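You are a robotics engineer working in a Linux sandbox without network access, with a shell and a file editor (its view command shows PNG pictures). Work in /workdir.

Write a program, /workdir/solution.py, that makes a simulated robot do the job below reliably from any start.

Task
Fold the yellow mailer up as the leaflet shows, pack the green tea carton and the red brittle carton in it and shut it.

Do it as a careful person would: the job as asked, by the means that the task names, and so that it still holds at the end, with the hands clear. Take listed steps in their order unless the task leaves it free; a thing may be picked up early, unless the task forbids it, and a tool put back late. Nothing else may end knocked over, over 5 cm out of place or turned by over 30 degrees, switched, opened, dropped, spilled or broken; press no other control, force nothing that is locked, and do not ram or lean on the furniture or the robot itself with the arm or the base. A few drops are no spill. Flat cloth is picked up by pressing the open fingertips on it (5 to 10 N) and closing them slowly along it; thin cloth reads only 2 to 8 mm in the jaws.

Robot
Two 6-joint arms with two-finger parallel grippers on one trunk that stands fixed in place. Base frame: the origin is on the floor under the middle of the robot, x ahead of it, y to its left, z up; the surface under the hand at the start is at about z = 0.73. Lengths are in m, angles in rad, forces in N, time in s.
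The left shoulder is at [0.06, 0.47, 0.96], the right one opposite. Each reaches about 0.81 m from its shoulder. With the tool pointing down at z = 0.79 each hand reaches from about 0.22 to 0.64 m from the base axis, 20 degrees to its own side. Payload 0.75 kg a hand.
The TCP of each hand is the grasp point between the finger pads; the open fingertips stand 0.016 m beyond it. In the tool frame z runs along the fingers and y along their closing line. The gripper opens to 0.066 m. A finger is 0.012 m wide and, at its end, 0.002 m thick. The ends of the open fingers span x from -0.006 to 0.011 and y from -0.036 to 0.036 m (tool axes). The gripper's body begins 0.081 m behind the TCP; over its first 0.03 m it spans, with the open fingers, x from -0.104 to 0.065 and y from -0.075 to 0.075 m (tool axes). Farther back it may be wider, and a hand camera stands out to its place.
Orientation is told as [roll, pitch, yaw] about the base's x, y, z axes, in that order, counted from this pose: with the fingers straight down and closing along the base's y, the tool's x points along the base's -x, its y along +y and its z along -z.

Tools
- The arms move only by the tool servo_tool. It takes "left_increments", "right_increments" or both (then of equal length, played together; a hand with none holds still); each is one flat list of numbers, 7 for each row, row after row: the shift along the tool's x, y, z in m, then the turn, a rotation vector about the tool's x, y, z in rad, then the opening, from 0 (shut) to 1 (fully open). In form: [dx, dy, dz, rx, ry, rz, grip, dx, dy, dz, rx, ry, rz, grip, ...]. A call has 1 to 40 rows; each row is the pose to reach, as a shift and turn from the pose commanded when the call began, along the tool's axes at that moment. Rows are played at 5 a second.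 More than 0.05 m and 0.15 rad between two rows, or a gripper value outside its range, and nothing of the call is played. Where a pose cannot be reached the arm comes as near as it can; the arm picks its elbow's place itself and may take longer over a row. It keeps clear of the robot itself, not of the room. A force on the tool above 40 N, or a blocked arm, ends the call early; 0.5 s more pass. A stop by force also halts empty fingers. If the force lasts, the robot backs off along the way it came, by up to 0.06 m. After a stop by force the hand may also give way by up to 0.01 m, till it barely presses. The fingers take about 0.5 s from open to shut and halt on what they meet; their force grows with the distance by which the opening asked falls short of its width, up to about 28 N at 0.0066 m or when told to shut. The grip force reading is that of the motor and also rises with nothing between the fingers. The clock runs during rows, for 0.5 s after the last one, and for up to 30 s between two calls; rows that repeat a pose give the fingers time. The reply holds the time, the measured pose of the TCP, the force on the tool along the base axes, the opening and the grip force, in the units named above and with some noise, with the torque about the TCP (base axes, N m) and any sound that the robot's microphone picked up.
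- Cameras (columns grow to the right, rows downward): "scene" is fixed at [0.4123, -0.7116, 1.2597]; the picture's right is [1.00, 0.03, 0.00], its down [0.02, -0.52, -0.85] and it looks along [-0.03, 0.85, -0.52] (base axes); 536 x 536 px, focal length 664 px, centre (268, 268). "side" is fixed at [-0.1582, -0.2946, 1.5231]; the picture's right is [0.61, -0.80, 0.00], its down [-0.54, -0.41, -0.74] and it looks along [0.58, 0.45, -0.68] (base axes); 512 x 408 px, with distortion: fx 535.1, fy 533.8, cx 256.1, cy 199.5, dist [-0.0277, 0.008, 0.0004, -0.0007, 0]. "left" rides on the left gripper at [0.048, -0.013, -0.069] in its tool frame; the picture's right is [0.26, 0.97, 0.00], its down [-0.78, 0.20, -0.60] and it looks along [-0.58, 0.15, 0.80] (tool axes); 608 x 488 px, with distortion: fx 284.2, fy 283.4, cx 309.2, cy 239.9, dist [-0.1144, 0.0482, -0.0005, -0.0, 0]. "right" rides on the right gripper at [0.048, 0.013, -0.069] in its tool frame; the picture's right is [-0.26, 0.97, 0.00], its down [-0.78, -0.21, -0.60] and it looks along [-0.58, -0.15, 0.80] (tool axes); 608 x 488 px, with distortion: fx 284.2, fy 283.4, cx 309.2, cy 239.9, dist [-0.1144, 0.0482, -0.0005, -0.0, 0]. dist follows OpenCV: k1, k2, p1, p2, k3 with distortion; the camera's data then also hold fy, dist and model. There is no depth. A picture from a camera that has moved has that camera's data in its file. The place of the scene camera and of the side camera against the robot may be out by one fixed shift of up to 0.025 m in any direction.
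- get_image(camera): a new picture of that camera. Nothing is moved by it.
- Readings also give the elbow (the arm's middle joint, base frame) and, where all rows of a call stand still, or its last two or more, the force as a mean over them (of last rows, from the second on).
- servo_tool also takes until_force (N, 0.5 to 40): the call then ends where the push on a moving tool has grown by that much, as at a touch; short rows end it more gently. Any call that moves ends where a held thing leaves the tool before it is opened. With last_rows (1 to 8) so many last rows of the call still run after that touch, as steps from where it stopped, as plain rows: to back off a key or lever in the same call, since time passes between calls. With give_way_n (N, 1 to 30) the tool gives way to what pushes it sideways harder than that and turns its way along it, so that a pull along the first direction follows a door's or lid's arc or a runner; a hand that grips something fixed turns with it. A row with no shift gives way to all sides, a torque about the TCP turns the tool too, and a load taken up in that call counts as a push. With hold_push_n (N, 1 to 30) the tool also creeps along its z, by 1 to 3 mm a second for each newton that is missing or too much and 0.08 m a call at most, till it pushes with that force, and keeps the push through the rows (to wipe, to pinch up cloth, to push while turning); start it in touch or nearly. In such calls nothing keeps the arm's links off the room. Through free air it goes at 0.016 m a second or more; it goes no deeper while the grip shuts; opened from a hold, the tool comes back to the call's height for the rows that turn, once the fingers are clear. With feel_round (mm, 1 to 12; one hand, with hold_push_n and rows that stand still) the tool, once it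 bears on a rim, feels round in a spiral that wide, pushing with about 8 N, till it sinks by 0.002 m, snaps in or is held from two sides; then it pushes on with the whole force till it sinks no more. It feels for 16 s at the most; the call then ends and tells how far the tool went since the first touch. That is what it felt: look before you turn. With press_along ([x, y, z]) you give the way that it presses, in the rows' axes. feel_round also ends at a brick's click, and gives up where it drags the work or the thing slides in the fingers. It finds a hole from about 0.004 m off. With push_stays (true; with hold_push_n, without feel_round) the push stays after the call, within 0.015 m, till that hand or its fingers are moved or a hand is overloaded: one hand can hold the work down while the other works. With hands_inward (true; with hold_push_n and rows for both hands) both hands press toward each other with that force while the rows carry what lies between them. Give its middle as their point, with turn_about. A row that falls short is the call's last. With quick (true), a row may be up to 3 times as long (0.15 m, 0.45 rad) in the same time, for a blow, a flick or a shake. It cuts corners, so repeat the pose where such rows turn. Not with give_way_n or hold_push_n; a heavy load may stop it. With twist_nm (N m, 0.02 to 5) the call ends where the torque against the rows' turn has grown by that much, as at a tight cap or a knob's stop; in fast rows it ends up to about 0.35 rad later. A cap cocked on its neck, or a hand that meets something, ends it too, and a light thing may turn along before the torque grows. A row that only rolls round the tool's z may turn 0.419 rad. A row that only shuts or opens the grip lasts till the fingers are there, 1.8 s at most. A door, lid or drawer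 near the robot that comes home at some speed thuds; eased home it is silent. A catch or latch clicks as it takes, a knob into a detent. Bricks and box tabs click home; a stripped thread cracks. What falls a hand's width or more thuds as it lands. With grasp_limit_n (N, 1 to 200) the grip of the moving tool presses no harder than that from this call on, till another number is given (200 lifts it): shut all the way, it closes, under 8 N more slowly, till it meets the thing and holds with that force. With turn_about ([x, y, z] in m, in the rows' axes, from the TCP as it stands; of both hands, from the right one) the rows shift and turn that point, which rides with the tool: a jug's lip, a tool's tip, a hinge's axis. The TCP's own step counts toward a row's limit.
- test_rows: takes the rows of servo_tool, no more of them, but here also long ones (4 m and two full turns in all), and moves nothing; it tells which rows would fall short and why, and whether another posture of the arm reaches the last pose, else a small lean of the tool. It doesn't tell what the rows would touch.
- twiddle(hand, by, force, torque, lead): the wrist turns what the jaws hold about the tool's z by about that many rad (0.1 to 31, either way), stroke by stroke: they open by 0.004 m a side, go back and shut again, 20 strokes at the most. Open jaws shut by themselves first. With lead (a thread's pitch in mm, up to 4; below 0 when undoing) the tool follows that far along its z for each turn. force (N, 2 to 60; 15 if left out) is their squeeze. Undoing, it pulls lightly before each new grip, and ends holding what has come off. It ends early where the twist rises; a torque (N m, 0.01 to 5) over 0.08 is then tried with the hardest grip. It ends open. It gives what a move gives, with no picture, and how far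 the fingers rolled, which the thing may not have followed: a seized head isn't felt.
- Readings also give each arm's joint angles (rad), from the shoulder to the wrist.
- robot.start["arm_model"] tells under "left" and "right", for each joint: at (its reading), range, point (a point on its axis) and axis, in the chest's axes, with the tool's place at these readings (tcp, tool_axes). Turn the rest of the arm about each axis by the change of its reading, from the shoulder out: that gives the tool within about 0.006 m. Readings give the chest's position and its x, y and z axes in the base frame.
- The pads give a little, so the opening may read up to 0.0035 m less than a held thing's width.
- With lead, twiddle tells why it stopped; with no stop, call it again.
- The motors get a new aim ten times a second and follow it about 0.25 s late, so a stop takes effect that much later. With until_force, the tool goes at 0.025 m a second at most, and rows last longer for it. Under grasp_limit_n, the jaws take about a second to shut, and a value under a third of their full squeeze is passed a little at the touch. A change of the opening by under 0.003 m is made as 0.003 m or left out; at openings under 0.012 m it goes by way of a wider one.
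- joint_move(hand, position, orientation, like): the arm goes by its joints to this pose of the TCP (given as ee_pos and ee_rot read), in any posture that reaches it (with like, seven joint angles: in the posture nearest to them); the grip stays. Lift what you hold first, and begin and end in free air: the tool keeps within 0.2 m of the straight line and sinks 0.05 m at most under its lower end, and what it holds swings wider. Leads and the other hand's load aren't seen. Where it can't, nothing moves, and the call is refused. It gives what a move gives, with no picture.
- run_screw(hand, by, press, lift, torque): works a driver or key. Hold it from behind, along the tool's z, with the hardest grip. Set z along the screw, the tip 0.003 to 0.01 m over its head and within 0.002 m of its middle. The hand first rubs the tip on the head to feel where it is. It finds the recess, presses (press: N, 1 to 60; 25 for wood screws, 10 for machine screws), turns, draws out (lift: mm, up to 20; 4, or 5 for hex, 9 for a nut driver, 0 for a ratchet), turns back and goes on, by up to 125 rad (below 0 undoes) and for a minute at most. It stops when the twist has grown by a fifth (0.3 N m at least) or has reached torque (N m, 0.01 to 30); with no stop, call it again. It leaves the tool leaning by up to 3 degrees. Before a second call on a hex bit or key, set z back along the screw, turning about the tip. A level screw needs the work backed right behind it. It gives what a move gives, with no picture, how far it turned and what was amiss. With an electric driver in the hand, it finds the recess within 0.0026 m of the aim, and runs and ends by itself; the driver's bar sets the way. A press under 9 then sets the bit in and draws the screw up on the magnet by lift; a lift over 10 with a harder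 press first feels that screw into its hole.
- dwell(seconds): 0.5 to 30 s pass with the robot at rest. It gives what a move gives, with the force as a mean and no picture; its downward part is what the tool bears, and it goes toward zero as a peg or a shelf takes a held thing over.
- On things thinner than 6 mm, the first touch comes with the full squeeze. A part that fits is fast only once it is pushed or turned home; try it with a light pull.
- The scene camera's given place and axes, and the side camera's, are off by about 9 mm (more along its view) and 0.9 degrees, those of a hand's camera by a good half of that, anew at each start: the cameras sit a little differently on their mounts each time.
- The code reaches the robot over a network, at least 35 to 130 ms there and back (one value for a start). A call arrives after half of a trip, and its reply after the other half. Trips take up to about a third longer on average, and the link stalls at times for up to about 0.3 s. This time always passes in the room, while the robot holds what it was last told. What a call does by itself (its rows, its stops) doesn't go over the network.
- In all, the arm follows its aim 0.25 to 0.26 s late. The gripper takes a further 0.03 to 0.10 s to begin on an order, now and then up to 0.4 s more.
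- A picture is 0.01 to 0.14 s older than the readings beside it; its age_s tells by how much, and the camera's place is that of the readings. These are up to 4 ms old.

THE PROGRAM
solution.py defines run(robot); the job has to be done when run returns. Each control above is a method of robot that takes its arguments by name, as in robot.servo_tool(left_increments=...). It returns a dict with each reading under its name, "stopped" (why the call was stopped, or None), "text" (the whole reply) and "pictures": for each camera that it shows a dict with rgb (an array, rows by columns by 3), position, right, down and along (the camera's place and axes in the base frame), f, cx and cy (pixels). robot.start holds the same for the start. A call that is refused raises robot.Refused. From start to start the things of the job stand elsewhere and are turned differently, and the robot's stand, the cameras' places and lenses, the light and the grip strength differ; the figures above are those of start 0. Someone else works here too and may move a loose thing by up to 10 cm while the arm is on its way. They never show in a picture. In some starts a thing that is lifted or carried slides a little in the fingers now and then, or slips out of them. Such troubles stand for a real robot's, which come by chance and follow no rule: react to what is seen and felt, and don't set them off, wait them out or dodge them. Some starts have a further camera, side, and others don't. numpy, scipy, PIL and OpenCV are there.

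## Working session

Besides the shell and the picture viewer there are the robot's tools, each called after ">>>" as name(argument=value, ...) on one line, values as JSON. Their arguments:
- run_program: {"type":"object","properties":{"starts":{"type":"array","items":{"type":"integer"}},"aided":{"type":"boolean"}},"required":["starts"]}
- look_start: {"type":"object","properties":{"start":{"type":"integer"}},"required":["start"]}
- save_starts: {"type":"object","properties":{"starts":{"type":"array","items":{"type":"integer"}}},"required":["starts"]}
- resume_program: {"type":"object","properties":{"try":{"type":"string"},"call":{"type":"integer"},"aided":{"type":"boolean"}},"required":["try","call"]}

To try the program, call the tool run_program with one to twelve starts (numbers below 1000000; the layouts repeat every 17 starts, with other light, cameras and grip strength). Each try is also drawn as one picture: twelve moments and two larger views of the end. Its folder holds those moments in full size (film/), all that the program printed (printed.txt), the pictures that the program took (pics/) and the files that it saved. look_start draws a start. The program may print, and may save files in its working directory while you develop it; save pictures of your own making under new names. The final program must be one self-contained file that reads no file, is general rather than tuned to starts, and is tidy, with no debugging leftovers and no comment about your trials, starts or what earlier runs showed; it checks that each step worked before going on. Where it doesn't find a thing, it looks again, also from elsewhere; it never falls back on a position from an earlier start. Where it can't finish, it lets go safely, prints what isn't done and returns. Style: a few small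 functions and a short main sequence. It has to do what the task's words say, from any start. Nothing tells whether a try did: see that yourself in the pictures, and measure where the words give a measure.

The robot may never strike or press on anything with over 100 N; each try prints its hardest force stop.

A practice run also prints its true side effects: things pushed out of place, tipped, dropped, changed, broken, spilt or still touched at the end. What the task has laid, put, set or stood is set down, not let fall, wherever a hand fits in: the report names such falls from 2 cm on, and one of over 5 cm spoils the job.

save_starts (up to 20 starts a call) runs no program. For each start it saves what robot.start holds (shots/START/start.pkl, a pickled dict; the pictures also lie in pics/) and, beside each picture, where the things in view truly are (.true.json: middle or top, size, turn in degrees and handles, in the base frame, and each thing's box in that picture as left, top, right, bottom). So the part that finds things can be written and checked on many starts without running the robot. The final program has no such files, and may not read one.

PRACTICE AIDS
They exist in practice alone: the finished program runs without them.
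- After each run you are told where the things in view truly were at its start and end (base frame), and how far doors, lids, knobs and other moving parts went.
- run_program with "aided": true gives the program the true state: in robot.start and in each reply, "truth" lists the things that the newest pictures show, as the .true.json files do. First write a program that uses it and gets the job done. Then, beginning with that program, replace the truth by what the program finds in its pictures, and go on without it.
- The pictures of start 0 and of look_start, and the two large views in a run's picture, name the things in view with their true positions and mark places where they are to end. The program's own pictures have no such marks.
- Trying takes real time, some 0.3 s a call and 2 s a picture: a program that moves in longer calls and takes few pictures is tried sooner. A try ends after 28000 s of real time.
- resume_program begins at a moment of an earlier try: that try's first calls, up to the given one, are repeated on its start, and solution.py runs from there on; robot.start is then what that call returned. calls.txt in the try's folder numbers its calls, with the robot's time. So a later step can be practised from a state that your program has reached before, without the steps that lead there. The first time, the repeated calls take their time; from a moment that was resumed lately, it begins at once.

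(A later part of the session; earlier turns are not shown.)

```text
truly, at the start (base frame, m): yellow mailer middle [0.336, 0.109, 0.731], turned -79.0 degrees; green tea carton middle [0.443, 0.508, 0.739], turned 117.0 degrees; yellow mailer inside top [0.34, 0.11, 0.733], turned -79.0 degrees; red brittle carton middle [0.402, -0.184, 0.738], turned 43.0 degrees; yellow mailer right front ear middle [0.272, -0.02, 0.731], turned to -0.0 degrees (shut 90.0, open 0.0); yellow mailer right outer wall middle [0.361, -0.014, 0.731], turned to -0.0 degrees (shut 90.0, open 0.0); yellow mailer right wall top middle [0.367, -0.049, 0.731], turned to 0.0 degrees (shut 90.0, open 0.0); yellow mailer front wall middle [0.249, 0.093, 0.731], turned to 0.0 degrees (shut 90.0, open 0.0); yellow mailer right inner wall middle [0.374, -0.084, 0.731], turned to 0.0 degrees (shut 90.0, open 0.0); yellow mailer right back ear middle [0.444, 0.013, 0.731], turned to 0.0 degrees (shut 90.0, open 0.0); yellow mailer back wall middle [0.424, 0.127, 0.731], turned to -0.0 degrees (shut 90.0, open 0.0); yellow mailer left front ear middle [0.228, 0.206, 0.731], turned to -0.0 degrees (shut 90.0, open 0.0); yellow mailer left outer wall middle [0.312, 0.233, 0.731], turned to -0.0 degrees (shut 90.0, open 0.0); yellow mailer right lid wing middle [0.53, 0.039, 0.731], turned to 0.0 degrees (shut 90.0, open 0.0); yellow mailer left inner wall middle [0.299, 0.303, 0.731], turned to 0.0 degrees (shut 90.0, open 0.0); yellow mailer left wall top middle [0.305, 0.268, 0.731], turned to 0.0 degrees (shut 90.0, open 0.0)
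truly, at the end (base frame, m): yellow mailer right wall top middle [0.365, -0.057, 0.796], turned to 94.0 degrees (shut 90.0, open 0.0); yellow mailer left wall top middle [0.36, 0.123, 0.796], turned to 94.8 degrees (shut 90.0, open 0.0); yellow mailer right outer wall middle [0.365, -0.06, 0.764], turned to 89.6 degrees (shut 90.0, open 0.0); yellow mailer left outer wall middle [0.36, 0.127, 0.764], turned to 89.6 degrees (shut 90.0, open 0.0); yellow mailer right lid wing middle [0.365, -0.049, 0.77], turned to 89.0 degrees (shut 90.0, open 0.0); yellow mailer left lid wing middle [0.362, 0.116, 0.77], turned to 89.0 degrees (shut 90.0, open 0.0); yellow mailer right inner wall middle [0.364, -0.053, 0.764], turned to 85.4 degrees (shut 90.0, open 0.0); yellow mailer left inner wall middle [0.361, 0.12, 0.764], turned to 84.5 degrees (shut 90.0, open 0.0); banded mug middle [0.389, -0.324, 0.77], turned -174.0 degrees; banded cup middle [0.282, -0.324, 0.762], turned -174.0 degrees; yellow mailer lid middle [0.363, 0.033, 0.794], turned to 91.1 degrees (shut 90.0, open 0.0); yellow mailer tuck flap middle [0.309, 0.032, 0.763], turned to 88.5 degrees (shut 90.0, open 0.0); yellow mailer front wall middle [0.306, 0.032, 0.764], turned to 89.2 degrees (shut 90.0, open 0.0); yellow mailer back wall middle [0.418, 0.035, 0.764], turned to 91.2 degrees (shut 90.0, open 0.0); brass spoon middle [0.49, -0.32, 0.744], turned -90.0 degrees; cup tray middle [0.34, -0.37, 0.738], turned -90.0 degrees
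truly, parts that move: yellow mailer right front ear turns from 90 (shut) to 0 (open) degrees: -0 at the start, -43.8 to 150 on the way, 89.5 at the end; yellow mailer right outer wall turns from 90 (shut) to 0 (open) degrees: -0 at the start, -0 to 90.4 on the way, 89.6 at the end; yellow mailer right wall top turns from 90 (shut) to 0 (open) degrees: 0 at the start, -0.4 to 94 on the way, 94 at the end; yellow mailer front wall turns from 90 (shut) to 0 (open) degrees: 0 at the start, 0 to 151 on the way, 89.2 at the end; yellow mailer right inner wall turns from 90 (shut) to 0 (open) degrees: 0 at the start, 0 to 107.8 on the way, 85.4 at the end; yellow mailer right back ear turns from 90 (shut) to 0 (open) degrees: 0 at the start, -1.6 to 158.7 on the way, 89.5 at the end; yellow mailer back wall turns from 90 (shut) to 0 (open) degrees: -0 at the start, -0 to 135.6 on the way, 91.2 at the end; yellow mailer left front ear turns from 90 (shut) to 0 (open) degrees: -0 at the start, -43.8 to 149.6 on the way, 89.5 at the end

start 129: the program ran to its end; ended at 686 s after 334 calls; force stops 0; side effects: none; picture: runs/062_start129/film.png
truly, at the start (base frame, m): yellow mailer middle [0.296, 0.143, 0.731], turned -65.0 degrees; green tea carton middle [0.415, 0.477, 0.739], turned -19.0 degrees; yellow mailer inside top [0.299, 0.145, 0.733], turned -65.0 degrees; red brittle carton middle [0.532, -0.111, 0.738], turned 18.0 degrees; yellow mailer right front ear middle [0.264, 0.002, 0.731], turned to -0.0 degrees (shut 90.0, open 0.0); yellow mailer right outer wall middle [0.348, 0.029, 0.731], turned to -0.0 degrees (shut 90.0, open 0.0); yellow mailer right wall top middle [0.363, -0.004, 0.731], turned to 0.0 degrees (shut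 90.0, open 0.0); yellow mailer front wall middle [0.215, 0.107, 0.731], turned to 0.0 degrees (shut 90.0, open 0.0); yellow mailer right inner wall middle [0.377, -0.036, 0.731], turned to 0.0 degrees (shut 90.0, open 0.0); yellow mailer right back ear middle [0.423, 0.075, 0.731], turned to 0.0 degrees (shut 90.0, open 0.0); yellow mailer back wall middle [0.377, 0.18, 0.731], turned to -0.0 degrees (shut 90.0, open 0.0); yellow mailer left back ear middle [0.328, 0.284, 0.731], turned to 0.0 degrees (shut 90.0, open 0.0); yellow mailer left lid wing middle [0.412, 0.313, 0.731], turned to -0.0 degrees (shut 90.0, open 0.0); yellow mailer left front ear middle [0.168, 0.212, 0.731], turned to -0.0 degrees (shut 90.0, open 0.0); yellow mailer left wall top middle [0.228, 0.291, 0.731], turned to 0.0 degrees (shut 90.0, open 0.0); yellow mailer left inner wall middle [0.214, 0.323, 0.731], turned to 0.0 degrees (shut 90.0, open 0.0)
truly, at the end (base frame, m): yellow mailer middle [0.366, 0.017, 0.731], turned -88.0 degrees; yellow mailer right wall top middle [0.368, -0.073, 0.796], turned to 93.6 degrees (shut 90.0, open 0.0); yellow mailer left wall top middle [0.363, 0.107, 0.796], turned to 94.6 degrees (shut 90.0, open 0.0); yellow mailer right outer wall middle [0.369, -0.076, 0.764], turned to 89.6 degrees (shut 90.0, open 0.0); yellow mailer right lid wing middle [0.369, -0.065, 0.771], turned to 89.0 degrees (shut 90.0, open 0.0); yellow mailer left outer wall middle [0.363, 0.111, 0.764], turned to 89.6 degrees (shut 90.0, open 0.0); yellow mailer left lid wing middle [0.364, 0.099, 0.771], turned to 89.0 degrees (shut 90.0, open 0.0); yellow mailer right inner wall middle [0.368, -0.069, 0.764], turned to 85.8 degrees (shut 90.0, open 0.0); yellow mailer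 left inner wall middle [0.363, 0.103, 0.764], turned to 84.8 degrees (shut 90.0, open 0.0); banded mug middle [0.389, -0.324, 0.77], turned -174.0 degrees; banded cup middle [0.282, -0.324, 0.762], turned -174.0 degrees; yellow mailer lid middle [0.366, 0.017, 0.795], turned to 90.7 degrees (shut 90.0, open 0.0); yellow mailer tuck flap middle [0.312, 0.015, 0.764], turned to 88.9 degrees (shut 90.0, open 0.0); yellow mailer front wall middle [0.309, 0.015, 0.764], turned to 89.2 degrees (shut 90.0, open 0.0); yellow mailer back wall middle [0.422, 0.019, 0.764], turned to 91.2 degrees (shut 90.0, open 0.0); brass spoon middle [0.49, -0.32, 0.744], turned -90.0 degrees
truly, parts that move: yellow mailer right front ear turns from 90 (shut) to 0 (open) degrees: -0 at the start, -37 to 148.8 on the way, 89.5 at the end; yellow mailer right outer wall turns from 90 (shut) to 0 (open) degrees: -0 at the start, -0 to 90.4 on the way, 89.6 at the end; yellow mailer right wall top turns from 90 (shut) to 0 (open) degrees: 0 at the start, -0.5 to 93.6 on the way, 93.6 at the end; yellow mailer front wall turns from 90 (shut) to 0 (open) degrees: 0 at the start, 0 to 149.3 on the way, 89.2 at the end; yellow mailer right inner wall turns from 90 (shut) to 0 (open) degrees: 0 at the start, 0 to 109.6 on the way, 85.8 at the end; yellow mailer right back ear turns from 90 (shut) to 0 (open) degrees: 0 at the start, -9.2 to 159.5 on the way, 89.5 at the end; yellow mailer back wall turns from 90 (shut) to 0 (open) degrees: -0 at the start, -0 to 140.6 on the way, 91.2 at the end; yellow mailer left back ear turns from 90 (shut) to 0 (open) degrees: 0 at the start, -9.2 to 160.7 on the way, 89.5 at the end

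start 130: the program ran to its end; ended at 681 s after 346 calls; force stops 0; side effects: none; picture: runs/062_start130/film.png
truly, at the start (base frame, m): yellow mailer middle [0.36, 0.16, 0.731], turned -87.0 degrees; green tea carton middle [0.399, 0.466, 0.739], turned -153.0 degrees; yellow mailer inside top [0.364, 0.16, 0.733], turned -87.0 degrees; red brittle carton middle [0.463, -0.096, 0.738], turned 91.0 degrees; yellow mailer left inner wall middle [0.35, 0.357, 0.731], turned to 0.0 degrees (shut 90.0, open 0.0); yellow mailer left wall top middle [0.352, 0.322, 0.731], turned to 0.0 degrees (shut 90.0, open 0.0); yellow mailer left outer wall middle [0.354, 0.286, 0.731], turned to -0.0 degrees (shut 90.0, open 0.0); yellow mailer left back ear middle [0.442, 0.279, 0.731], turned to 0.0 degrees (shut 90.0, open 0.0); yellow mailer left front ear middle [0.267, 0.27, 0.731], turned to -0.0 degrees (shut 90.0, open 0.0); yellow mailer left lid wing middle [0.531, 0.274, 0.731], turned to -0.0 degrees (shut 90.0, open 0.0); yellow mailer right front ear middle [0.278, 0.041, 0.731], turned to -0.0 degrees (shut 90.0, open 0.0); yellow mailer right wall top middle [0.368, -0.002, 0.731], turned to 0.0 degrees (shut 90.0, open 0.0); yellow mailer right inner wall middle [0.37, -0.037, 0.731], turned to 0.0 degrees (shut 90.0, open 0.0); yellow mailer right outer wall middle [0.366, 0.034, 0.731], turned to -0.0 degrees (shut 90.0, open 0.0); yellow mailer back wall middle [0.449, 0.164, 0.731], turned to -0.0 degrees (shut 90.0, open 0.0); yellow mailer front wall middle [0.271, 0.155, 0.731], turned to 0.0 degrees (shut 90.0, open 0.0)
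truly, at the end (base frame, m): yellow mailer middle [0.374, 0.03, 0.731], turned -88.0 degrees; yellow mailer right wall top middle [0.376, -0.06, 0.796], turned to 93.4 degrees (shut 90.0, open 0.0); yellow mailer left wall top middle [0.371, 0.12, 0.796], turned to 94.4 degrees (shut 90.0, open 0.0); yellow mailer right outer wall middle [0.376, -0.063, 0.764], turned to 89.6 degrees (shut 90.0, open 0.0); yellow mailer right lid wing middle [0.377, -0.052, 0.77], turned to 89.0 degrees (shut 90.0, open 0.0); yellow mailer left outer wall middle [0.371, 0.124, 0.764], turned to 89.6 degrees (shut 90.0, open 0.0); yellow mailer right inner wall middle [0.376, -0.056, 0.764], turned to 85.9 degrees (shut 90.0, open 0.0); yellow mailer left lid wing middle [0.373, 0.113, 0.77], turned to 89.1 degrees (shut 90.0, open 0.0); yellow mailer left inner wall middle [0.372, 0.116, 0.764], turned to 85.0 degrees (shut 90.0, open 0.0); banded mug middle [0.389, -0.325, 0.77], turned -174.0 degrees; yellow mailer lid middle [0.374, 0.03, 0.794], turned to 91.2 degrees (shut 90.0, open 0.0); banded cup middle [0.282, -0.324, 0.762], turned -174.0 degrees; yellow mailer tuck flap middle [0.32, 0.029, 0.763], turned to 88.4 degrees (shut 90.0, open 0.0); yellow mailer front wall middle [0.317, 0.029, 0.764], turned to 89.2 degrees (shut 90.0, open 0.0); yellow mailer back wall middle [0.43, 0.032, 0.764], turned to 91.2 degrees (shut 90.0, open 0.0); brass spoon middle [0.49, -0.32, 0.744], turned -90.0 degrees
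truly, parts that move: yellow mailer left inner wall turns from 90 (shut) to 0 (open) degrees: 0 at the start, 0 to 109.5 on the way, 85 at the end; yellow mailer left wall top turns from 90 (shut) to 0 (open) degrees: 0 at the start, 0 to 96 on the way, 94.4 at the end; yellow mailer left outer wall turns from 90 (shut) to 0 (open) degrees: -0 at the start, -0 to 90.5 on the way, 89.6 at the end; yellow mailer left back ear turns from 90 (shut) to 0 (open) degrees: 0 at the start, -9.5 to 158.5 on the way, 89.5 at the end; yellow mailer left front ear turns from 90 (shut) to 0 (open) degrees: -0 at the start, -50.1 to 153.3 on the way, 89.5 at the end; yellow mailer left lid wing turns from 90 (shut) to 0 (open) degrees: -0 at the start, -23.3 to 96.3 on the way, 89.1 at the end; yellow mailer right front ear turns from 90 (shut) to 0 (open) degrees: -0 at the start, -50.1 to 144.7 on the way, 89.5 at the end; yellow mailer right wall top turns from 90 (shut) to 0 (open) degrees: 0 at the start, -0.5 to 93.5 on the way, 93.4 at the end

start 131: the program ran to its end; ended at 737 s after 385 calls; force stops 0; side effects: none; picture: runs/062_start131/film.png
truly, at the start (base frame, m): yellow mailer middle [0.421, 0.152, 0.731], turned -57.0 degrees; green tea carton middle [0.372, 0.458, 0.739], turned -3.0 degrees; yellow mailer inside top [0.425, 0.155, 0.733], turned -57.0 degrees; red brittle carton middle [0.379, -0.187, 0.738], turned 64.0 degrees; yellow mailer right front ear middle [0.41, 0.008, 0.731], turned to -0.0 degrees (shut 90.0, open 0.0); yellow mailer front wall middle [0.347, 0.104, 0.731], turned to 0.0 degrees (shut 90.0, open 0.0); yellow mailer right outer wall middle [0.489, 0.047, 0.731], turned to -0.0 degrees (shut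 90.0, open 0.0); yellow mailer left outer wall middle [0.353, 0.258, 0.731], turned to -0.0 degrees (shut 90.0, open 0.0); yellow mailer left wall top middle [0.333, 0.288, 0.731], turned to 0.0 degrees (shut 90.0, open 0.0); yellow mailer left inner wall middle [0.314, 0.318, 0.731], turned to 0.0 degrees (shut 90.0, open 0.0); yellow mailer right wall top middle [0.509, 0.016, 0.731], turned to 0.0 degrees (shut 90.0, open 0.0); yellow mailer left front ear middle [0.285, 0.202, 0.731], turned to -0.0 degrees (shut 90.0, open 0.0); yellow mailer right inner wall middle [0.528, -0.013, 0.731], turned to 0.0 degrees (shut 90.0, open 0.0); yellow mailer left back ear middle [0.432, 0.297, 0.731], turned to 0.0 degrees (shut 90.0, open 0.0); banded cup middle [0.382, -0.324, 0.762], turned -174.0 degrees; yellow mailer back wall middle [0.496, 0.201, 0.731], turned to -0.0 degrees (shut 90.0, open 0.0)
truly, at the end (base frame, m): yellow mailer middle [0.362, 0.023, 0.731], turned -90.0 degrees; yellow mailer left wall top middle [0.363, 0.113, 0.796], turned to 94.5 degrees (shut 90.0, open 0.0); yellow mailer right wall top middle [0.362, -0.067, 0.796], turned to 93.5 degrees (shut 90.0, open 0.0); yellow mailer left outer wall middle [0.363, 0.117, 0.764], turned to 89.6 degrees (shut 90.0, open 0.0); yellow mailer right outer wall middle [0.362, -0.07, 0.764], turned to 89.6 degrees (shut 90.0, open 0.0); yellow mailer left lid wing middle [0.364, 0.106, 0.77], turned to 89.0 degrees (shut 90.0, open 0.0); yellow mailer right lid wing middle [0.363, -0.059, 0.77], turned to 89.1 degrees (shut 90.0, open 0.0); yellow mailer left inner wall middle [0.363, 0.11, 0.764], turned to 84.9 degrees (shut 90.0, open 0.0); yellow mailer right inner wall middle [0.362, -0.063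, 0.764], turned to 85.9 degrees (shut 90.0, open 0.0); banded cup middle [0.382, -0.324, 0.762], turned -174.0 degrees; yellow mailer lid middle [0.362, 0.023, 0.794], turned to 91.0 degrees (shut 90.0, open 0.0); banded mug middle [0.489, -0.324, 0.77], turned -174.0 degrees; yellow mailer tuck flap middle [0.308, 0.023, 0.763], turned to 88.6 degrees (shut 90.0, open 0.0); yellow mailer front wall middle [0.305, 0.023, 0.764], turned to 89.2 degrees (shut 90.0, open 0.0); yellow mailer back wall middle [0.418, 0.023, 0.764], turned to 91.2 degrees (shut 90.0, open 0.0); cup tray middle [0.44, -0.37, 0.738], turned -90.0 degrees
truly, parts that move: yellow mailer right front ear turns from 90 (shut) to 0 (open) degrees: -0 at the start, -28.6 to 149.7 on the way, 89.5 at the end; yellow mailer front wall turns from 90 (shut) to 0 (open) degrees: 0 at the start, -0.1 to 147.3 on the way, 89.2 at the end; yellow mailer right outer wall turns from 90 (shut) to 0 (open) degrees: -0 at the start, -0 to 90.4 on the way, 89.6 at the end; yellow mailer left outer wall turns from 90 (shut) to 0 (open) degrees: -0 at the start, -0 to 90.4 on the way, 89.6 at the end; yellow mailer left wall top turns from 90 (shut) to 0 (open) degrees: 0 at the start, 0 to 96 on the way, 94.5 at the end; yellow mailer left inner wall turns from 90 (shut) to 0 (open) degrees: 0 at the start, 0 to 109.2 on the way, 84.9 at the end; yellow mailer right wall top turns from 90 (shut) to 0 (open) degrees: 0 at the start, -0.5 to 93.5 on the way, 93.5 at the end; yellow mailer left front ear turns from 90 (shut) to 0 (open) degrees: -0 at the start, -28.6 to 153.4 on the way, 89.5 at the end
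```

```bash
cd /workdir; for d in runs/062_start*; do echo "$d: $(tail -1 $d/log.txt | cut -c1-40) | $(grep -c DONE $d/log.txt) $(grep 'Trouble' $d/log.txt | cut -c1-70 | tr '\n' ' ')"; done; for d in runs/062_start*; do echo $d; grep -E " (low|wings free|backed off|gone) " $d/log.txt | cut -c1-110 | sed 's/^[0-9]* t[0-9]* //'; done
```

```text
runs/062_start109: 345 t676 peek  | 368,30 1 |  | 1 
runs/062_start113: 342 t700 peek  | 369,29 2 |  | 1 
runs/062_start123: 315 t651 peek  | 369,28 0 |  | 1 
runs/062_start124: 364 t699 peek  | 365,29 -1 |  | 1 
runs/062_start125: 326 t659 peek  | 365,26 -2 |  | 1 
runs/062_start126: 385 t720 peek  | 372,33 1 |  | 1 Trouble: stopped in row 11 (right hand): the held thing left the tool; 
runs/062_start127: 306 t665 peek  | 364,29 1 |  | 1 
runs/062_start128: 325 t649 peek  | 363,33 1 |  | 1 
runs/062_start129: 334 t676 peek  | 366,17 2 |  | 1 
runs/062_start130: 346 t673 peek  | 374,30 2 |  | 1 
runs/062_start131: 385 t729 peek  | 362,23 0 |  | 1 Trouble: a pose is out of reach. Trouble: stopped in row 16 (right hand): the held thing left the tool; 
runs/062_start91: 380 t704 peek  | 361,25 0 |  | 1 Trouble: the green tea carton is not in the fingers. 
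runs/062_start109
low err 3,6,-2 w7 F 2,3,4 | 376,34 -3 | lid 42 LLW 95
wings free err 0,1,0 w33 F 1,-1,-4 | 375,31 -2 | LLW 88 RLW 88
backed off err 0,-1,-2 w32 F 2,7,-6 | 375,31 -2 | 
gone err -2,1,0 w32 F 0,6,-4 | 375,31 -2 | 
backed off err 0,0,2 w33 F 1,-4,-3 | 375,31 -2 | 
gone err 0,-1,2 w33 F -1,-4,-5 | 375,31 -2 | 
runs/062_start113
low err 4,6,-2 w7 F 2,3,3 | 378,33 -2 | lid 43
wings free err 1,2,0 w33 F 2,-3,-6 | 375,31 -1 | LLW 88
backed off err 1,1,0 w33 F 2,6,-5 | 375,31 -1 | 
gone err 2,-1,0 w33 F 1,5,-6 | 375,31 -1 | 
backed off err 1,0,1 w33 F 2,-4,-3 | 375,31 -1 | 
gone err 1,-1,-1 w33 F 0,-4,-7 | 375,31 -1 | 
runs/062_start123
low err 4,5,-1 w6 F 2,3,3 | 371,28 -2 | lid 41 RLW 99
wings free err 2,2,1 w33 F 1,0,-4 | 371,29 -2 | RLW 88
backed off err -1,-2,-1 w33 F 2,5,-5 | 371,29 -2 | 
gone err -1,1,-2 w33 F 0,6,-5 | 371,29 -2 | 
backed off err 0,1,2 w33 F 2,-5,-6 | 371,29 -2 | 
gone err -1,-3,-2 w33 F 0,-5,-7 | 371,29 -2 | 
runs/062_start124
low err 3,6,-1 w5 F 2,4,3 | 370,28 -4 | lid 41
wings free err 1,3,0 w33 F 2,-1,-4 | 368,28 -4 | RLW 88
backed off err 1,0,0 w33 F 2,5,-4 | 368,28 -4 | 
gone err -1,1,0 w33 F 0,5,-6 | 368,28 -4 | 
backed off err 2,3,0 w33 F 2,-4,-3 | 368,28 -4 | 
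gone err -1,0,1 w33 F -1,-3,-6 | 368,28 -4 | 
runs/062_start125
low err 2,5,-2 w7 F 3,0,2 | 369,27 -4 | lid 41 LLW 94
wings free err 0,0,1 w33 F 2,-3,-5 | 368,27 -4 | TF 56 LLW 88 RLW 88
backed off err 1,-2,0 w33 F 2,5,-5 | 368,27 -4 | 
gone err 0,-1,1 w33 F -1,4,-5 | 368,27 -4 | 
backed off err 1,1,0 w33 F 2,-5,-6 | 368,27 -4 | 
gone err 0,-3,2 w33 F -1,-4,-6 | 368,27 -4 | 
runs/062_start126
low err 4,6,-3 w6 F 2,1,3 | 378,34 -2 | lid 42 LLW 95
wings free err 2,1,0 w33 F 2,-4,-7 | 376,32 -2 | LLW 88 RLW 88
backed off err 0,-1,-2 w33 F 2,6,-6 | 376,32 -2 | 
gone err 0,2,1 w33 F 0,6,-6 | 376,32 -2 | 
backed off err 0,0,2 w33 F 2,-4,-3 | 376,32 -2 | 
gone err -3,-2,-1 w33 F 0,-4,-6 | 376,32 -2 | 
runs/062_start127
low err 3,6,-1 w6 F 2,1,2 | 371,28 -1 | 
wings free err 1,1,0 w33 F 2,-2,-6 | 369,30 -1 | LLW 88 RLW 88
backed off err 0,-1,0 w33 F 2,7,-6 | 369,30 -1 | lid 42
gone err -1,1,0 w33 F 1,5,-5 | 369,30 -1 | 
backed off err 0,0,1 w33 F 0,-4,-5 | 369,30 -1 | 
gone err 0,-1,1 w33 F 0,-4,-6 | 369,30 -1 | 
runs/062_start128
low err 4,6,-3 w6 F 2,1,3 | 371,31 -3 | lid 43
wings free err 0,1,1 w33 F 1,-2,-6 | 369,31 -2 | LLW 88 RLW 88
backed off err 1,-2,0 w33 F 2,6,-6 | 369,31 -2 | 
gone err 0,1,1 w33 F 1,5,-5 | 369,31 -2 | 
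backed off err 0,2,1 w33 F 3,-5,-6 | 369,31 -2 | 
gone err 1,-2,2 w33 F 0,-4,-5 | 369,31 -2 | 
runs/062_start129
low err 5,6,-2 w7 F 3,1,4 | 371,21 -1 | lid 43 RLW 91
wings free err 2,2,2 w33 F 2,0,-5 | 369,20 0 | LLW 88 RLW 88
backed off err 0,0,2 w32 F 1,5,-4 | 369,20 0 | 
gone err -1,3,0 w32 F 1,5,-4 | 369,20 0 | 
backed off err 1,1,2 w33 F 1,-3,-2 | 369,20 0 | 
gone err -2,-2,1 w33 F 0,-5,-5 | 369,20 0 | 
runs/062_start130
low err 2,6,-2 w7 F 2,1,3 | 381,32 -1 tilt 1 | lid 42
wings free err 1,2,0 w34 F 1,-4,-6 | 379,31 -1 | LLW 88
backed off err 0,-1,-1 w33 F 2,6,-5 | 379,31 -1 | 
gone err 1,2,0 w33 F 0,4,-6 | 379,31 -1 | 
backed off err 0,2,1 w34 F 1,-3,-3 | 379,31 -1 | 
gone err -1,-1,0 w34 F 0,-4,-5 | 379,31 -1 | 
runs/062_start131
low err 3,5,-1 w6 F 2,1,4 | 368,21 -3 | lid 42
wings free err 0,1,0 w33 F 1,-1,-5 | 366,25 -2 | RLW 88
backed off err 0,-1,2 w33 F 2,5,-4 | 366,25 -2 | 
gone err 0,1,2 w33 F 0,5,-6 | 366,25 -2 | 
backed off err 1,0,0 w33 F 2,-4,-4 | 366,25 -2 | 
gone err 1,-2,0 w33 F 0,-4,-7 | 366,25 -2 | 
runs/062_start91
low err 3,5,-2 w7 F 2,2,2 | 365,27 -2 | lid 41 LLW 93
wings free err 1,0,1 w33 F 2,-4,-6 | 364,26 -1 | LLW 88 RLW 88
backed off err -1,-3,1 w33 F 2,5,-6 | 364,26 -1 | 
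gone err -1,-2,0 w33 F 0,4,-6 | 364,26 -1 | 
backed off err 1,0,2 w33 F 2,-4,-2 | 364,26 -1 | 
gone err 1,-1,0 w33 F -1,-4,-5 | 364,26 -1 | 
```

```bash
cd /workdir && grep -B8 -A10 "out of reach" runs/062_start131/log.txt | cut -c1-170; echo; grep -B6 -A3 "out of reach" runs/059_start*/log.txt | cut -c1-190; echo; tail -8 runs/062_start127/log.txt | cut -c1-150; cat runs/060_start120/printed.txt
```

```text
88   SEE 87 0.72 331,121,5 moved -2,1,2 vs 1,2,2 BW 43
STATE s4 at call 89
## 4 raise the front wall
     drag {'left': (0, 130), 'right': (0, 130)}
95   SEE 231 0.81 382,116,0 moved -9,-1,1 vs 0,4,1 
98 t153 tilted err 0,2,-3 w2 F -6,2,0 | 368,116 -1 tilt 43 | FW 42 BW 47 lid -2.5 LLW -24 ROW 2.0
105   SEE 137 0.68 374,111,2 moved -8,-5,1 vs -1,4,2 
106 t171 hold err 4,3,5 w0 F 1,0,26 | 375,107 0 | FW 12 BW 40 LLW? 0.1
TEXT 107 ["left hand out of reach, approached as far as the arm can: row 7 (row 7: the arm would meet the robot's body; short by 0.007 m and 0.0 rad)"]
Trouble: a pose is out of reach.
107 t173 TROUBLE  | 375,107 0 | 
     anchored left 1,-1,2,-2,2,5
     anchored right -1,1,-1,-7,2,2
121   SEE 268 0.81 371,78,2 moved -3,-33,1 vs 1,4,1 
126   SEE 282 0.82 371,78,2 moved 0,0,0 vs 1,4,1 
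     drag {'left': (0, 130), 'right': (0, 130)}
132   SEE 234 0.80 394,117,0 moved 2,-7,1 vs 0,4,1 
137   SEE 170 0.78 393,117,0 moved 0,0,0 vs -1,4,1 
138 t217 hold err 5,2,5 w0 F -4,-5,26 | 394,113 -1 | ROW 0.0
140 t230 over err -6,-6,5 w66 F -11,8,12 | 395,113 -2 | FW 147 LFE -29 RFE -29

runs/059_start97/log.txt-## 4 raise the front wall
runs/059_start97/log.txt-     drag {'left': (0, 130), 'right': (0, 130)}
runs/059_start97/log.txt-101   SEE 225 0.77 381,117,0 moved -7,-1,0 vs 0,6,2 LLW 58(10)
runs/059_start97/log.txt-104 t159 tilted err -1,-1,-4 w2 F -7,1,0 | 365,115 -1 tilt 44 | FW 43 BW 42 lid -2.2 LLW -25
runs/059_start97/log.txt-111   SEE 127 0.64 373,111,2 moved -9,-6,2 vs 1,6,1 BW 35
runs/059_start97/log.txt-112 t178 hold err 4,0,5 w0 F 2,0,25 | 373,106 1 | FW 13 BW 35 LLW? -0.6
runs/059_start97/log.txt:TEXT 113 ["left hand out of reach, approached as far as the arm can: row 6 (row 6: the arm would meet the robot's body; short by 0.009 m and 0.0 rad)"]
runs/059_start97/log.txt:Trouble: a pose is out of reach.
runs/059_start97/log.txt-113 t180 TROUBLE  | 373,106 1 | 
runs/059_start97/log.txt-     anchored left 0,-4,4,-13,4,5
runs/059_start97/log.txt-     anchored right 0,0,-1,-6,3,-5

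291 t640 in err 0,-1,-1 w40 F -1,3,5 | 370,29 0 | lid 64
292 t641 in err 5,-2,0 w42 F 0,2,5 | 370,28 0 | lid 69 TF 120
297   SEE 97 0.70 367,30,1 moved -4,-1,2 vs 3,1,0 TF 92(104) LBE 79(90) LIW 88(85) LLW 90 RFE 83(90) RIW 92(86)
299 t659 pressed err -1,-1,-5 w0 F 0,1,5 | 364,29 1 | lid 91 TF 89
304   SEE 188 0.80 367,31,1 moved 0,1,0 vs 3,2,0 FW 94(89) LBE 83(90) LWT 98(95) RFE 85(90) RIW 91(86)
STATE s13 at call 304
DONE
306 t665 peek  | 364,29 1 | 
Trouble: the left hand cannot reach [0.276 0.101 0.756].
The mailer is folded, packed and shut.
```

```bash
cd /workdir && cat p/g_pack.py
```

```text
# ---------------------------------------------------------------- packing

HALF_HAND = np.array([(28, 75, -81), (-28, 75, -81), (65, 25, -69), (-112, 22, -99), (-112, 22, -139)]) / 1000
HAND = np.r_[HALF_HAND, HALF_HAND * (1, -1, 1)]
PARKING = {'right': on_table(0.56, -0.135, 0), 'left': on_table(0.39, 0.5, 0)}
LOOKOUTS = {'right': ((0.3, -0.12), (0.46, -0.18), (0.34, -0.08)), 'left': ((0.32, 0.32), (0.3, 0.5), (0.44, 0.42))}
HALF_TURN = about((0, 0, 1), 180)
PACKING_PLACE, READY_PLACE = on_table(0.355, 0.06, 0), on_table(0.335, -0.115, 90)


def room_for(cell, hand):
    """How well the hand's body keeps clear of the robot's own front, the things around and the raised lid."""
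    x, y, z = apply(hand.pose, HAND).T
    rooms = [x - 0.16, 0.64 - x, y + 0.25 + np.maximum(z - TABLE - 0.1, 0) * 2]
    if cell.angles['back wall'] > 60:
        x, y, _ = apply(inv(cell.place) @ hand.pose, HAND).T
        rooms.append(np.hypot(x - 0.06, np.maximum(np.abs(y) - 0.138, 0)))
    return np.min(rooms, axis=1).clip(max=0.05).sum()


def locate(cell, carton):
    """Where a carton lies on the table; the hand goes looking for it where no camera shows it well."""
    side = carton.side
    for spot, tolerance in zip((None, *LOOKOUTS[side]), (0.0045, 0.005, 0.006, 0.008)):
        if spot:
            cell.move(**{side: [key(side, pose((*spot, TABLE)), (0, 0, 200), -10, 20, 180, 1, step=None)]})
        place = find_carton([cell.view(camera) for camera in (side, *cell.fixed)], carton, tolerance)
        if place is not None:
            note('located', spot, I(place[:2, 3] * 1000)); return place
    raise Trouble(f'the {carton.name} is not in sight')


def hold_on(carton, place, height=0., grip=0., **more):
    """A key with the fingers across the carton, leaning along it."""
    return key(carton.side, place, (0, 0, 7 + height), 0, carton.lean, -90, grip, **more)


def best_grasp(cell, carton, place, targets):
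    """Gives the carton with the lean of the hand on it, the frame of the grasp and the target that suits it.

    The hand stands square to the carton unless it needs a slant to reach it.
    """
    arm = cell.arms[carton.side]
    for tilts, leans in (((0,), (0, -15)), ((9, -9), (0, -15)), ((16, -16), (0, -15)), ((0, 16, -16), (22,))):
        found = []
        for end, tilt, lean, target in product((np.eye(4), HALF_TURN), tilts, leans, targets):
            held, grasp = carton._replace(lean=carton.lean + lean), place @ end @ about((1, 0, 0), tilt, (0, 0, 7))
            keys = [hold_on(held, grasp, 100, step=None), hold_on(held, grasp, -5, step=40),
                    hold_on(held, target, 80, step=40), hold_on(held, target, step=40)]
            with suppress(Trouble):
                joints = np.array([row[0] for row in arm.route(keys)])
                leeway = min(0.1, np.abs(joints[:, None] - arm.limits).min())
                check(leeway > 0.02, 'a joint is at its limit')
                merit = room_for(cell, keys[1]) + leeway / 5 - len(joints) * 1e-4 - abs(lean) * 1e-3
                found.append((merit, held, grasp, target))
        if found:
            return max(found, key=lambda option: option[0])[1:]
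    raise Trouble(f'the {carton.name} is out of reach')


def hover_over(cell, carton, targets):
    """Brings the open hand over a carton and settles on a grasp by what the hand sees from there."""
    side = carton.side
    held, grasp, target = best_grasp(cell, carton, locate(cell, carton), targets)
    for height in (75, 100, 75, 100):
        above = hold_on(held, grasp, height, 1, step=25)
        cell.move(**{side: [hold_on(held, grasp, 100, 1, step=None), above]})
        seen = find_carton([cell.view(side)], carton)
        held, grasp, target = best_grasp(cell, carton, locate(cell, carton) if seen is None else seen, targets)
        miss = gap(hold_on(held, grasp, height).pose, above.pose); note('hover', seen is not None, I(miss * 1000), held.lean)
        if seen is not None and np.linalg.norm(miss[:3]) < 0.03 and np.linalg.norm(miss[3:]) < 0.35:
            return held, grasp, target
    raise Trouble(f'the {carton.name} is not under the hand')


def pick_up(cell, carton, targets):
    side, opened = carton.side, (carton.size[1] + 0.017) / OPENING
    held, grasp, target = hover_over(cell, carton, targets)
    cell.move(**{side: [hold_on(held, grasp, 25, opened, step=20), hold_on(held, grasp, 0, opened, step=6)]})
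    check(gap(cell.arms[side].where(), hold_on(held, grasp).pose)[2] < 0.006, 'the fingers have landed on something')
    cell.move(options=GENTLE, **{side: [hold_on(held, grasp)] * 7}); say(cell, f'gripped {held.lean}', side); sayc(cell, carton, grasp)
    check(holds(cell, carton), f'the {carton.name} is not in the fingers')
    return held, grasp, target


def holds(cell, carton):
    arm = cell.arms[carton.side]
    return arm.grip < 0.3 and abs(arm.width - carton.size[1] + 0.001) < 0.005


def carry(cell, carton, place, target, over=()):
    """Carries the held carton to the target, low or by way of some places; sets it down and lets go."""
    side, opened = carton.side, (carton.size[1] + 0.007) / OPENING
    places = [pose(spot, target[:3, :3]) for spot in over]
    way = [hold_on(carton, place, 15, step=10)] + [hold_on(carton, one, step=25) for one in places]
    cell.move(True, **{side: way + [hold_on(carton, target, 15, step=20)]})
    check(holds(cell, carton), f'the {carton.name} has slipped out')
    cell.move(True, **{side: [hold_on(carton, target, 6, step=8), hold_on(carton, target, step=4, push=-UP * 2)]}); say(cell, 'set', side)
    way = [hold_on(carton, target, 0, opened)] * 3 + [hold_on(carton, target, 20, opened, step=10)]
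    out, height = (places[-1], 30) if places else (target, 100)
    cell.move(options=FIRM, **{side: way + [hold_on(carton, out, height, opened, step=25)]}); sayc(cell, carton, target)


def in_the_way(carton, place):
    x, y, _ = carton_corners(carton, place).T
    if carton.side == 'left':
        return x.min() < 0.25 or np.any(y < 0.44 + np.maximum(x - 0.46, 0))
    return x.min() < 0.495 or y.max() > -0.08


def park(cell, carton):
    """Puts a carton aside if it lies where the blank or the hands will pass."""
    if in_the_way(carton, locate(cell, carton)):
        spot = PARKING[carton.side]
        carry(cell, *pick_up(cell, carton, [spot, spot @ HALF_TURN]))
        check(not in_the_way(carton, locate(cell, carton)), f'the {carton.name} is still in the way')


def fetch_red(cell):
    """Lays the red carton ready beside the box, which is slid aside first if its lid leaves the hand no room."""
    cell.move(right=[aloft(cell, 'right')])
    place = locate(cell, RED)
    if np.linalg.norm(gap(place, READY_PLACE)[:2]) < 0.02 and abs(place[0, 0]) < 0.2:
        return
    clear = max(place[1, 3], READY_PLACE[1, 3] - 0.02) + 0.235
    if cell.place[1, 3] < clear:
        slide_box(cell, on_table(0.36, clear + 0.02, 0), 0.01)
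    carry(cell, *pick_up(cell, RED, [READY_PLACE]))
    survey(cell, 'left')


def lengthwise(carton):
    """The ways round in which a carton's hand can put it in the box."""
    return [exp((0, 0, sign * np.pi / 2)) for sign in ((1, -1) if carton.side == 'left' else (1,))]


def in_box(cell, carton):
    """Whether the carton's hand, looking in from above, sees it inside the box."""
    side, arm = carton.side, cell.arms[carton.side]
    turn = max(lengthwise(carton),
               key=lambda one: np.sum(hold_on(carton, cell.place @ pose(turn=one)).pose * arm.where()))
    above, aside = (hold_on(carton, cell.place @ pose((-0.018, y, 0.115), turn), grip=1, step=25)
                    for y in (0, SIDES[side] * 0.18))
    if np.linalg.norm(gap(arm.where(), above.pose)[:2]) > 0.05:
        cell.move(**{side: [aside._replace(step=None)]})
    cell.move(**{side: [above]})
    view = cell.view(side)
    cell.move(**{side: [aside]})
    cell.move(left=[beside(cell, 'left')])
    survey(cell, 'left')
    inside = np.all(np.abs((GRID - cell.place[:2, 3]) @ cell.place[:2, :2]) < (0.056, 0.086), axis=2)
    area = np.sum(inside & from_above(view, carton_mask(view, carton) > 0, 0.03)) * GRID_STEP ** 2; noteb(cell, view, carton, area)
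    return area > 0.12 * carton.size[0] * carton.size[1]


def pack(cell, carton, level):
    """Carries a carton low to the side of the box, keeping clear of the lid, and over the wall into it."""
    slide_box(cell, PACKING_PLACE, 0.015)
    if cell.attempt and in_box(cell, carton):
        return
    if carton is RED:
        fetch_red(cell)
        slide_box(cell, PACKING_PLACE, 0.015)
    targets = [cell.place @ pose((-0.007, 0, level), turn) for turn in lengthwise(carton)]
    held, place, target = pick_up(cell, carton, targets)
    (x, y, _), sign = (inv(cell.place) @ place)[:3, 3], SIDES[carton.side]
    lane = [(x, max(y, 0.29), 0.015), (-0.02, 0.29, 0.015)] if carton.side == 'left' else []
    over = [(-0.02, sign * 0.175, 0.015), (-0.02, sign * 0.175, 0.085), (-0.018, 0, 0.085)]
    carry(cell, held, place, target, apply(cell.place, lane + over))
    check(in_box(cell, carton), f'the {carton.name} is not in the box')
```

```bash
cd /workdir && sed -n 1,110p p/f_fold.py; grep -h -A14 "## 4 raise" runs/062_start1{13,23,24}/log.txt | cut -c1-140
```

```text
# ---------------------------------------------------------------- folding: the front and back walls

FOLDING_PLACE = on_table(0.377, 0.12, 0)


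def pry_wing(cell, force, angle):
    """Bends the flat left wing up by pushing on its cut edge with one fingertip, along the wing."""
    out, edge = np.array([0., 1., 0.]), np.array([187., 138., 0.])

    def at(tip, push=(0, 0, 0), step=5, lean=4):
        return key('left', cell.place, tip, -90, lean, 180, 1, 1, push, step)

    def arc(degrees, share=1., beyond=1, step=5):
        along = out * np.cos(np.radians(degrees)) + UP * np.sin(np.radians(degrees))
        tip = edge - out * 56 + along * (56 + beyond)
        return at(tip, -along * force * share, step, np.interp(degrees, (0, 50), (4, 12)))
    cell.move(left=[at(edge + out * 12 + UP * 70, step=None)])
    survey(cell, 'left')
    way = [at(edge + out * 12 + UP * 4, step=20), at(edge + out * 5, step=3),
           at(edge + out, -out * 2 - UP, 2), at(edge + out, -out * force - UP)]
    cell.move(left=way + [arc(degrees) for degrees in np.linspace(0, angle, 13)]); say(cell, 'pried', 'left')
    cell.move(left=[arc(angle, 0.5), arc(angle, 0), arc(angle, 0, 30, 15)])
    survey(cell, 'left', 'left lid wing')


def swing_lid(cell, angle=106):
    """Gets a finger under the bent wing, pinches the wing and swings the lid up by it, with the back wall."""
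    def low(y, z, step):
        return key('left', cell.place, (185, y, z), -95, 56, 180, 1, 1, step=step)

    def at(wall, grip=0., y=121, step=14):
        wing = np.interp(wall, (0, 20, 60), (36, 15, 2))
        angles = {'back wall': wall, 'lid': min(0, 87 - wall), 'left lid wing': wing}
        frame = cell.place @ panel_frames(np.eye(4), angles)['left lid wing']
        return key('left', frame, (185, y, 0), -95, 90, 180, grip, 1, step=step)
    cell.move(left=[low(175, 50, None)])
    survey(cell, 'left')
    way = [low(152, 3, 14), low(120, 2.5, 7), at(0, 1, step=7)] + [at(0, grip) for grip in (0.7, 0.4, 0.2, 0, 0, 0)]
    cell.move(options=FIRM, left=way); say(cell, 'pinch', 'left')
    check(pinched(cell, 'left'), 'the wing is not in the fingers')
    cell.move(left=[at(wall) for wall in np.linspace(0, angle, 16)[1:]] + [at(angle)] * 20); say(cell, 'swung', 'left')
    way = [at(wall, step=25) for wall in np.linspace(angle, 48, 6)] + [at(48, grip) for grip in (0.3, 0.6, 0.6)]
    cell.move(left=way + [at(48, 0.6, 185, 25)])
    cell.angles.update({'back wall': 48, 'left lid wing': 12})
    survey(cell, 'left', 'back wall', 'left lid wing')


def lift_lid(cell):
    """Lifts the lid off the table, so that there is room for the blank farther out and a way to take hold of it."""
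    if cell.angles['back wall'] > 38:
        return
    far = apply(cell.place, EDGES.points)[:, 0].max()
    bring(cell, on_table(np.clip(far - 0.29, 0.31, 0.33), 0.12, 0))
    if cell.angles['left lid wing'] < 12:
        cell.move(right=press(cell, 'right', 180, 115, -60, 38, 90)); say(cell, 'hold', 'right')
        for force in (10, 12, 14):
            if cell.angles['left lid wing'] < 12:
                pry_wing(cell, force, 50)
        check(cell.angles['left lid wing'] >= 9, 'the wing does not come off the table')
        cell.move(right=away(cell, 'right', 60))
    cell.move(right=press(cell, 'right', -30, 62, -80, 45, -90)); say(cell, 'hold', 'right')
    swing_lid(cell)
    check(cell.angles['back wall'] > 38, 'the lid has not come up')
    cell.move(right=away(cell, 'right', 120))


def crease_front_wall(cell, tilt=45, twist=25):
    """Holds the flat front wall down and lifts the rest by the left wing, so that the wall's crease takes a set.

    The wing, which was bent to get under the lid, is bent back meanwhile.
    """
    def at(tilt, wing, grip=0., y=100, step=14):
        tilted = about((0, -1, 0), tilt, (*PANELS['front wall'].hinge, 0))
        frames = panel_frames(tilted, {**cell.angles, 'left lid wing': wing})
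        return key('left', cell.place @ frames['left lid wing'], (178, y, BOARD / 2), -97, 90, 180, grip, step=step)
    now = np.interp(cell.angles['left lid wing'], (-25, 22, 65), (-25, 22, 38))
    cell.move(right=press(cell, 'right', -84, 60, -88, 45, -90, force=20))
    way = [beside(cell, 'left'), at(0, now, 1, 165, None), at(0, now, 1, step=20)]
    way += [at(0, now, grip) for grip in (0.6, 0.3, 0, 0, 0)]
    way += [at(part * tilt, now * (1 - part)) for part in np.linspace(0, 1, 8)[1:]]
    cell.move(left=way + [at(tilt, -twist / 2)] + [at(tilt, -twist)] * 8); say(cell, 'tilted', 'left')
    way = [at(part * tilt, 0, step=22) for part in np.linspace(1, 0, 5)] + [at(0, 0, grip) for grip in (0.4, 0.8, 0.8)]
    cell.move(left=way + [at(0, 0, 0.8, 165, 25), beside(cell, 'left')])
    cell.move(right=away(cell, 'right'))
    cell.angles.update({'left lid wing': 0, 'front wall': 13})


def push_front_wall(cell, angle):
    """Gets a finger under the front wall and folds it far over, so that it springs back to upright."""
    slope = np.array([np.sin(np.radians(16.5)), 0, -np.cos(np.radians(16.5))])

    def at(wall, shift=(0, 0, 0), force=0., step=12):
        hinge, along = np.array([-56.5, -15, 1]), np.array([-np.cos(np.radians(wall)), 0, np.sin(np.radians(wall))])
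        tip = hinge + along * 64.5 + np.interp(wall, (50, 74), (9, 17)) * (slope if wall < 74 else -along) + shift
        frame = cell.place @ pose(tip / 1000) @ about((-1, 0, 0), np.interp(wall, (60, 110), (0, 15)))
        return key('left', frame, (0, 0, 0), 0, 12, 180, 1, 1, -along * force, step)
    now = min(74, cell.angles['front wall'])
    way = [at(now, (-14, 0, 30), step=20), at(now, (-12, 0, 0)), at(now, step=4)]
    way += [at(wall, force=np.interp(wall, (40, 60), (3, 0)), step=7) for wall in np.linspace(now, 74, 9)]
    cell.move(left=way + [at(wall) for wall in np.linspace(74, angle, 7)[1:]] + [at(angle)] * 25); say(cell, 'over', 'left')
    cell.move(left=[at(wall, step=20) for wall in np.linspace(angle, 74, 5)] + [at(74, (-5, 0, 55), step=25)])
    cell.angles.update({'front wall': 86, 'left front ear': -15, 'right front ear': -15})
    survey(cell, 'left', 'front wall')


def raise_front_wall(cell):
    bring(cell, on_table(0.388, 0.12, 0))
    if cell.angles['front wall'] < 7:
## 4 raise the front wall
     drag {'left': (0, 130), 'right': (0, 130)}
98   SEE 242 0.85 388,112,0 moved -4,-4,1 vs -2,-2,1 
101 t166 tilted err 3,4,-4 w2 F -7,3,0 | 377,117 -1 tilt 41 | FW 40 BW 49 lid -2.2 LLW -23 ROW 2.6
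108   SEE 214 0.77 379,105,0 moved -9,-7,1 vs -5,-4,0 
109 t184 hold err 4,2,4 w0 F -5,-4,24 | 384,109 0 | FW 11 BW 41 LLW? 0.4 ROW 0.6
111 t198 over err -8,-7,5 w66 F -10,6,11 | 386,108 0 | FW 154 LFE -54 RFE -54
116   SEE 170 0.75 382,105,0 moved 3,0,0 vs -4,-3,0 LFE -26 RFE -15(-26)
STATE s5 at call 117
## 5 raise the back wall
     drag {'left': (0, 130), 'right': (0, 130)}
123   SEE 273 0.84 379,120,1 moved 6,-4,1 vs -2,-1,0 RFE -25
124 t220 hold err 3,1,3 w66 F -6,-5,27 | 382,123 1 | FW 89 LFE -26 RFE -26
126 t235 over err 13,2,10 w0 F 9,0,4 | 380,123 1 | BW 140 LBE -8.9 RBE -8.9
131   SEE 171 0.69 378,122,1 moved -1,2,1 vs -2,-1,0 BW 79(140)
--
## 4 raise the front wall
     drag {'left': (0, 130), 'right': (0, 130)}
85   SEE 258 0.81 385,116,0 moved -7,0,1 vs 3,-3,0 
88 t145 tilted err 0,2,-3 w2 F -8,0,0 | 368,121 0 tilt 43 | FW 42 BW 48 lid -2.8 LLW -23 ROW 2.6
95   SEE 203 0.72 380,111,0 moved -5,-5,0 vs 2,-3,0 
96 t164 hold err 4,3,4 w0 F 4,2,22 | 378,114 0 | FW 12 BW 41 LLW? 0.5 ROW 0.6
98 t178 over err -7,-6,4 w66 F -11,9,13 | 379,114 0 | FW 149 LFE -35 RFE -35
103   SEE 186 0.75 382,111,0 moved 2,0,0 vs 3,-3,0 
STATE s5 at call 104
## 5 raise the back wall
105 t187 hold err 3,1,4 w66 F 0,0,26 | 380,116 0 | FW 86 LFE -16 RFE -16
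108 t206 over err 12,2,9 w0 F 8,-1,1 | 374,117 2 | BW 138 lid 0.7 LBE -4.9 LLW 2.8 RBE -4.9
113   SEE 212 0.71 375,115,2 moved -6,4,2 vs 2,-3,0 BW 78(138)
STATE s6 at call 114
## 6 fold the left side
--
## 4 raise the front wall
     drag {'left': (0, 130), 'right': (0, 130)}
118   SEE 273 0.84 356,117,0 moved -11,1,1 vs 0,1,0 
     drag {'left': (0, 130), 'right': (0, 130)}
124   SEE 278 0.83 391,118,-1 moved -7,-2,-1 vs 0,1,0 
127 t190 tilted err 3,4,-3 w2 F -6,2,0 | 378,119 -1 tilt 42 | FW 41 BW 49 lid -2.9 LLW -23 ROW 2.5
134   SEE 199 0.75 387,117,1 moved -3,-1,1 vs -1,0,1 
135 t208 hold err 4,2,4 w0 F 2,0,24 | 388,117 0 | FW 12 BW 41 LLW? 0.3 ROW 0.5
137 t221 over err -7,-5,3 w66 F -9,5,12 | 389,117 0 | FW 151 LFE -44 RFE -44
142   SEE 188 0.71 390,118,0 moved 2,1,-1 vs 1,1,0 LFE -20 RFE -20
STATE s5 at call 143
## 5 raise the back wall
     drag {'left': (0, 130), 'right': (0, 130)}
149   SEE 318 0.84 379,121,0 moved 6,-3,0 vs 0,1,0 
150 t243 hold err 4,3,4 w66 F -4,-2,25 | 380,123 0 | FW 87 LFE -20 RFE -20
```

```bash
cd /workdir && sed -n 109,135p p/f_fold.py; grep -h -B1 -A1 " hold err" runs/05[6-9]_start*/log.txt runs/062*/log.txt | grep -E "FW 1[0-9]( |$)" | awk '{for(i=1;i<=NF;i++) if($i=="|"){print $(i+1); break}}' | cut -d, -f1 | sort -n | uniq -c | tr '\n' ';'
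```

```text
    bring(cell, on_table(0.388, 0.12, 0))
    if cell.angles['front wall'] < 7:
        crease_front_wall(cell)
    cell.move(left=[key('left', cell.place, (-120, 25, 100), 0, 4, 180, 1, 1, step=None)])
    survey(cell, 'left', 'front wall', 'left lid wing')
    check(cell.angles['front wall'] >= 7, 'the front wall does not come off the table')
    cell.move(right=press(cell, 'right', 28, 75, -95, 47, -90)); say(cell, 'hold', 'right')
    push_front_wall(cell, 156)
    if 7 < cell.angles['front wall'] < 84.5:
        push_front_wall(cell, 161)
    check(cell.angles['front wall'] > 81, 'the front wall does not stand')
    cell.move(right=away(cell, 'right', 120))


def raise_back_wall(cell, angle=156):
    """Folds the back wall far over from behind, so that it springs back to nearly upright."""
    def at(wall, clear=2., y=68, step=14):
        tip = swung('back wall', (np.interp(wall, (90, 130), (144, 112)), y, -clear), {'back wall': wall})
        toward, lean = np.interp(wall, (60, 100), (-100, -117)), np.interp(wall, (100, 160), (82, 48))
        return key('left', cell.place, tip, toward, lean, -108, step=step)
    bring(cell, FOLDING_PLACE, 0.01)
    now = cell.angles['back wall']
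    cell.move(right=press(cell, 'right', 5, 170, -90, 45, -90, 1)); say(cell, 'hold', 'right')
    way = [beside(cell, 'left', -140), at(now + 10, 30, 200, None), at(now, 18, 170, 30), at(now, 14, step=20)]
    cell.move(left=way + [at(wall) for wall in np.linspace(now, angle, 12)] + [at(angle)] * 25); say(cell, 'over', 'left')
    way = [at(wall, step=22) for wall in np.linspace(angle, angle / 2, 6)]
    cell.move(left=way + [at(angle / 2, 12, 180, 30), beside(cell, 'left')])
      1 373;      3 374;      2 375;      2 378;      3 379;      6 380;      3 381;      3 382;      2 383;      3 384;      4 385;      2 386;      2 387;      5 388;      1 389;      2 390;      1 393;
```

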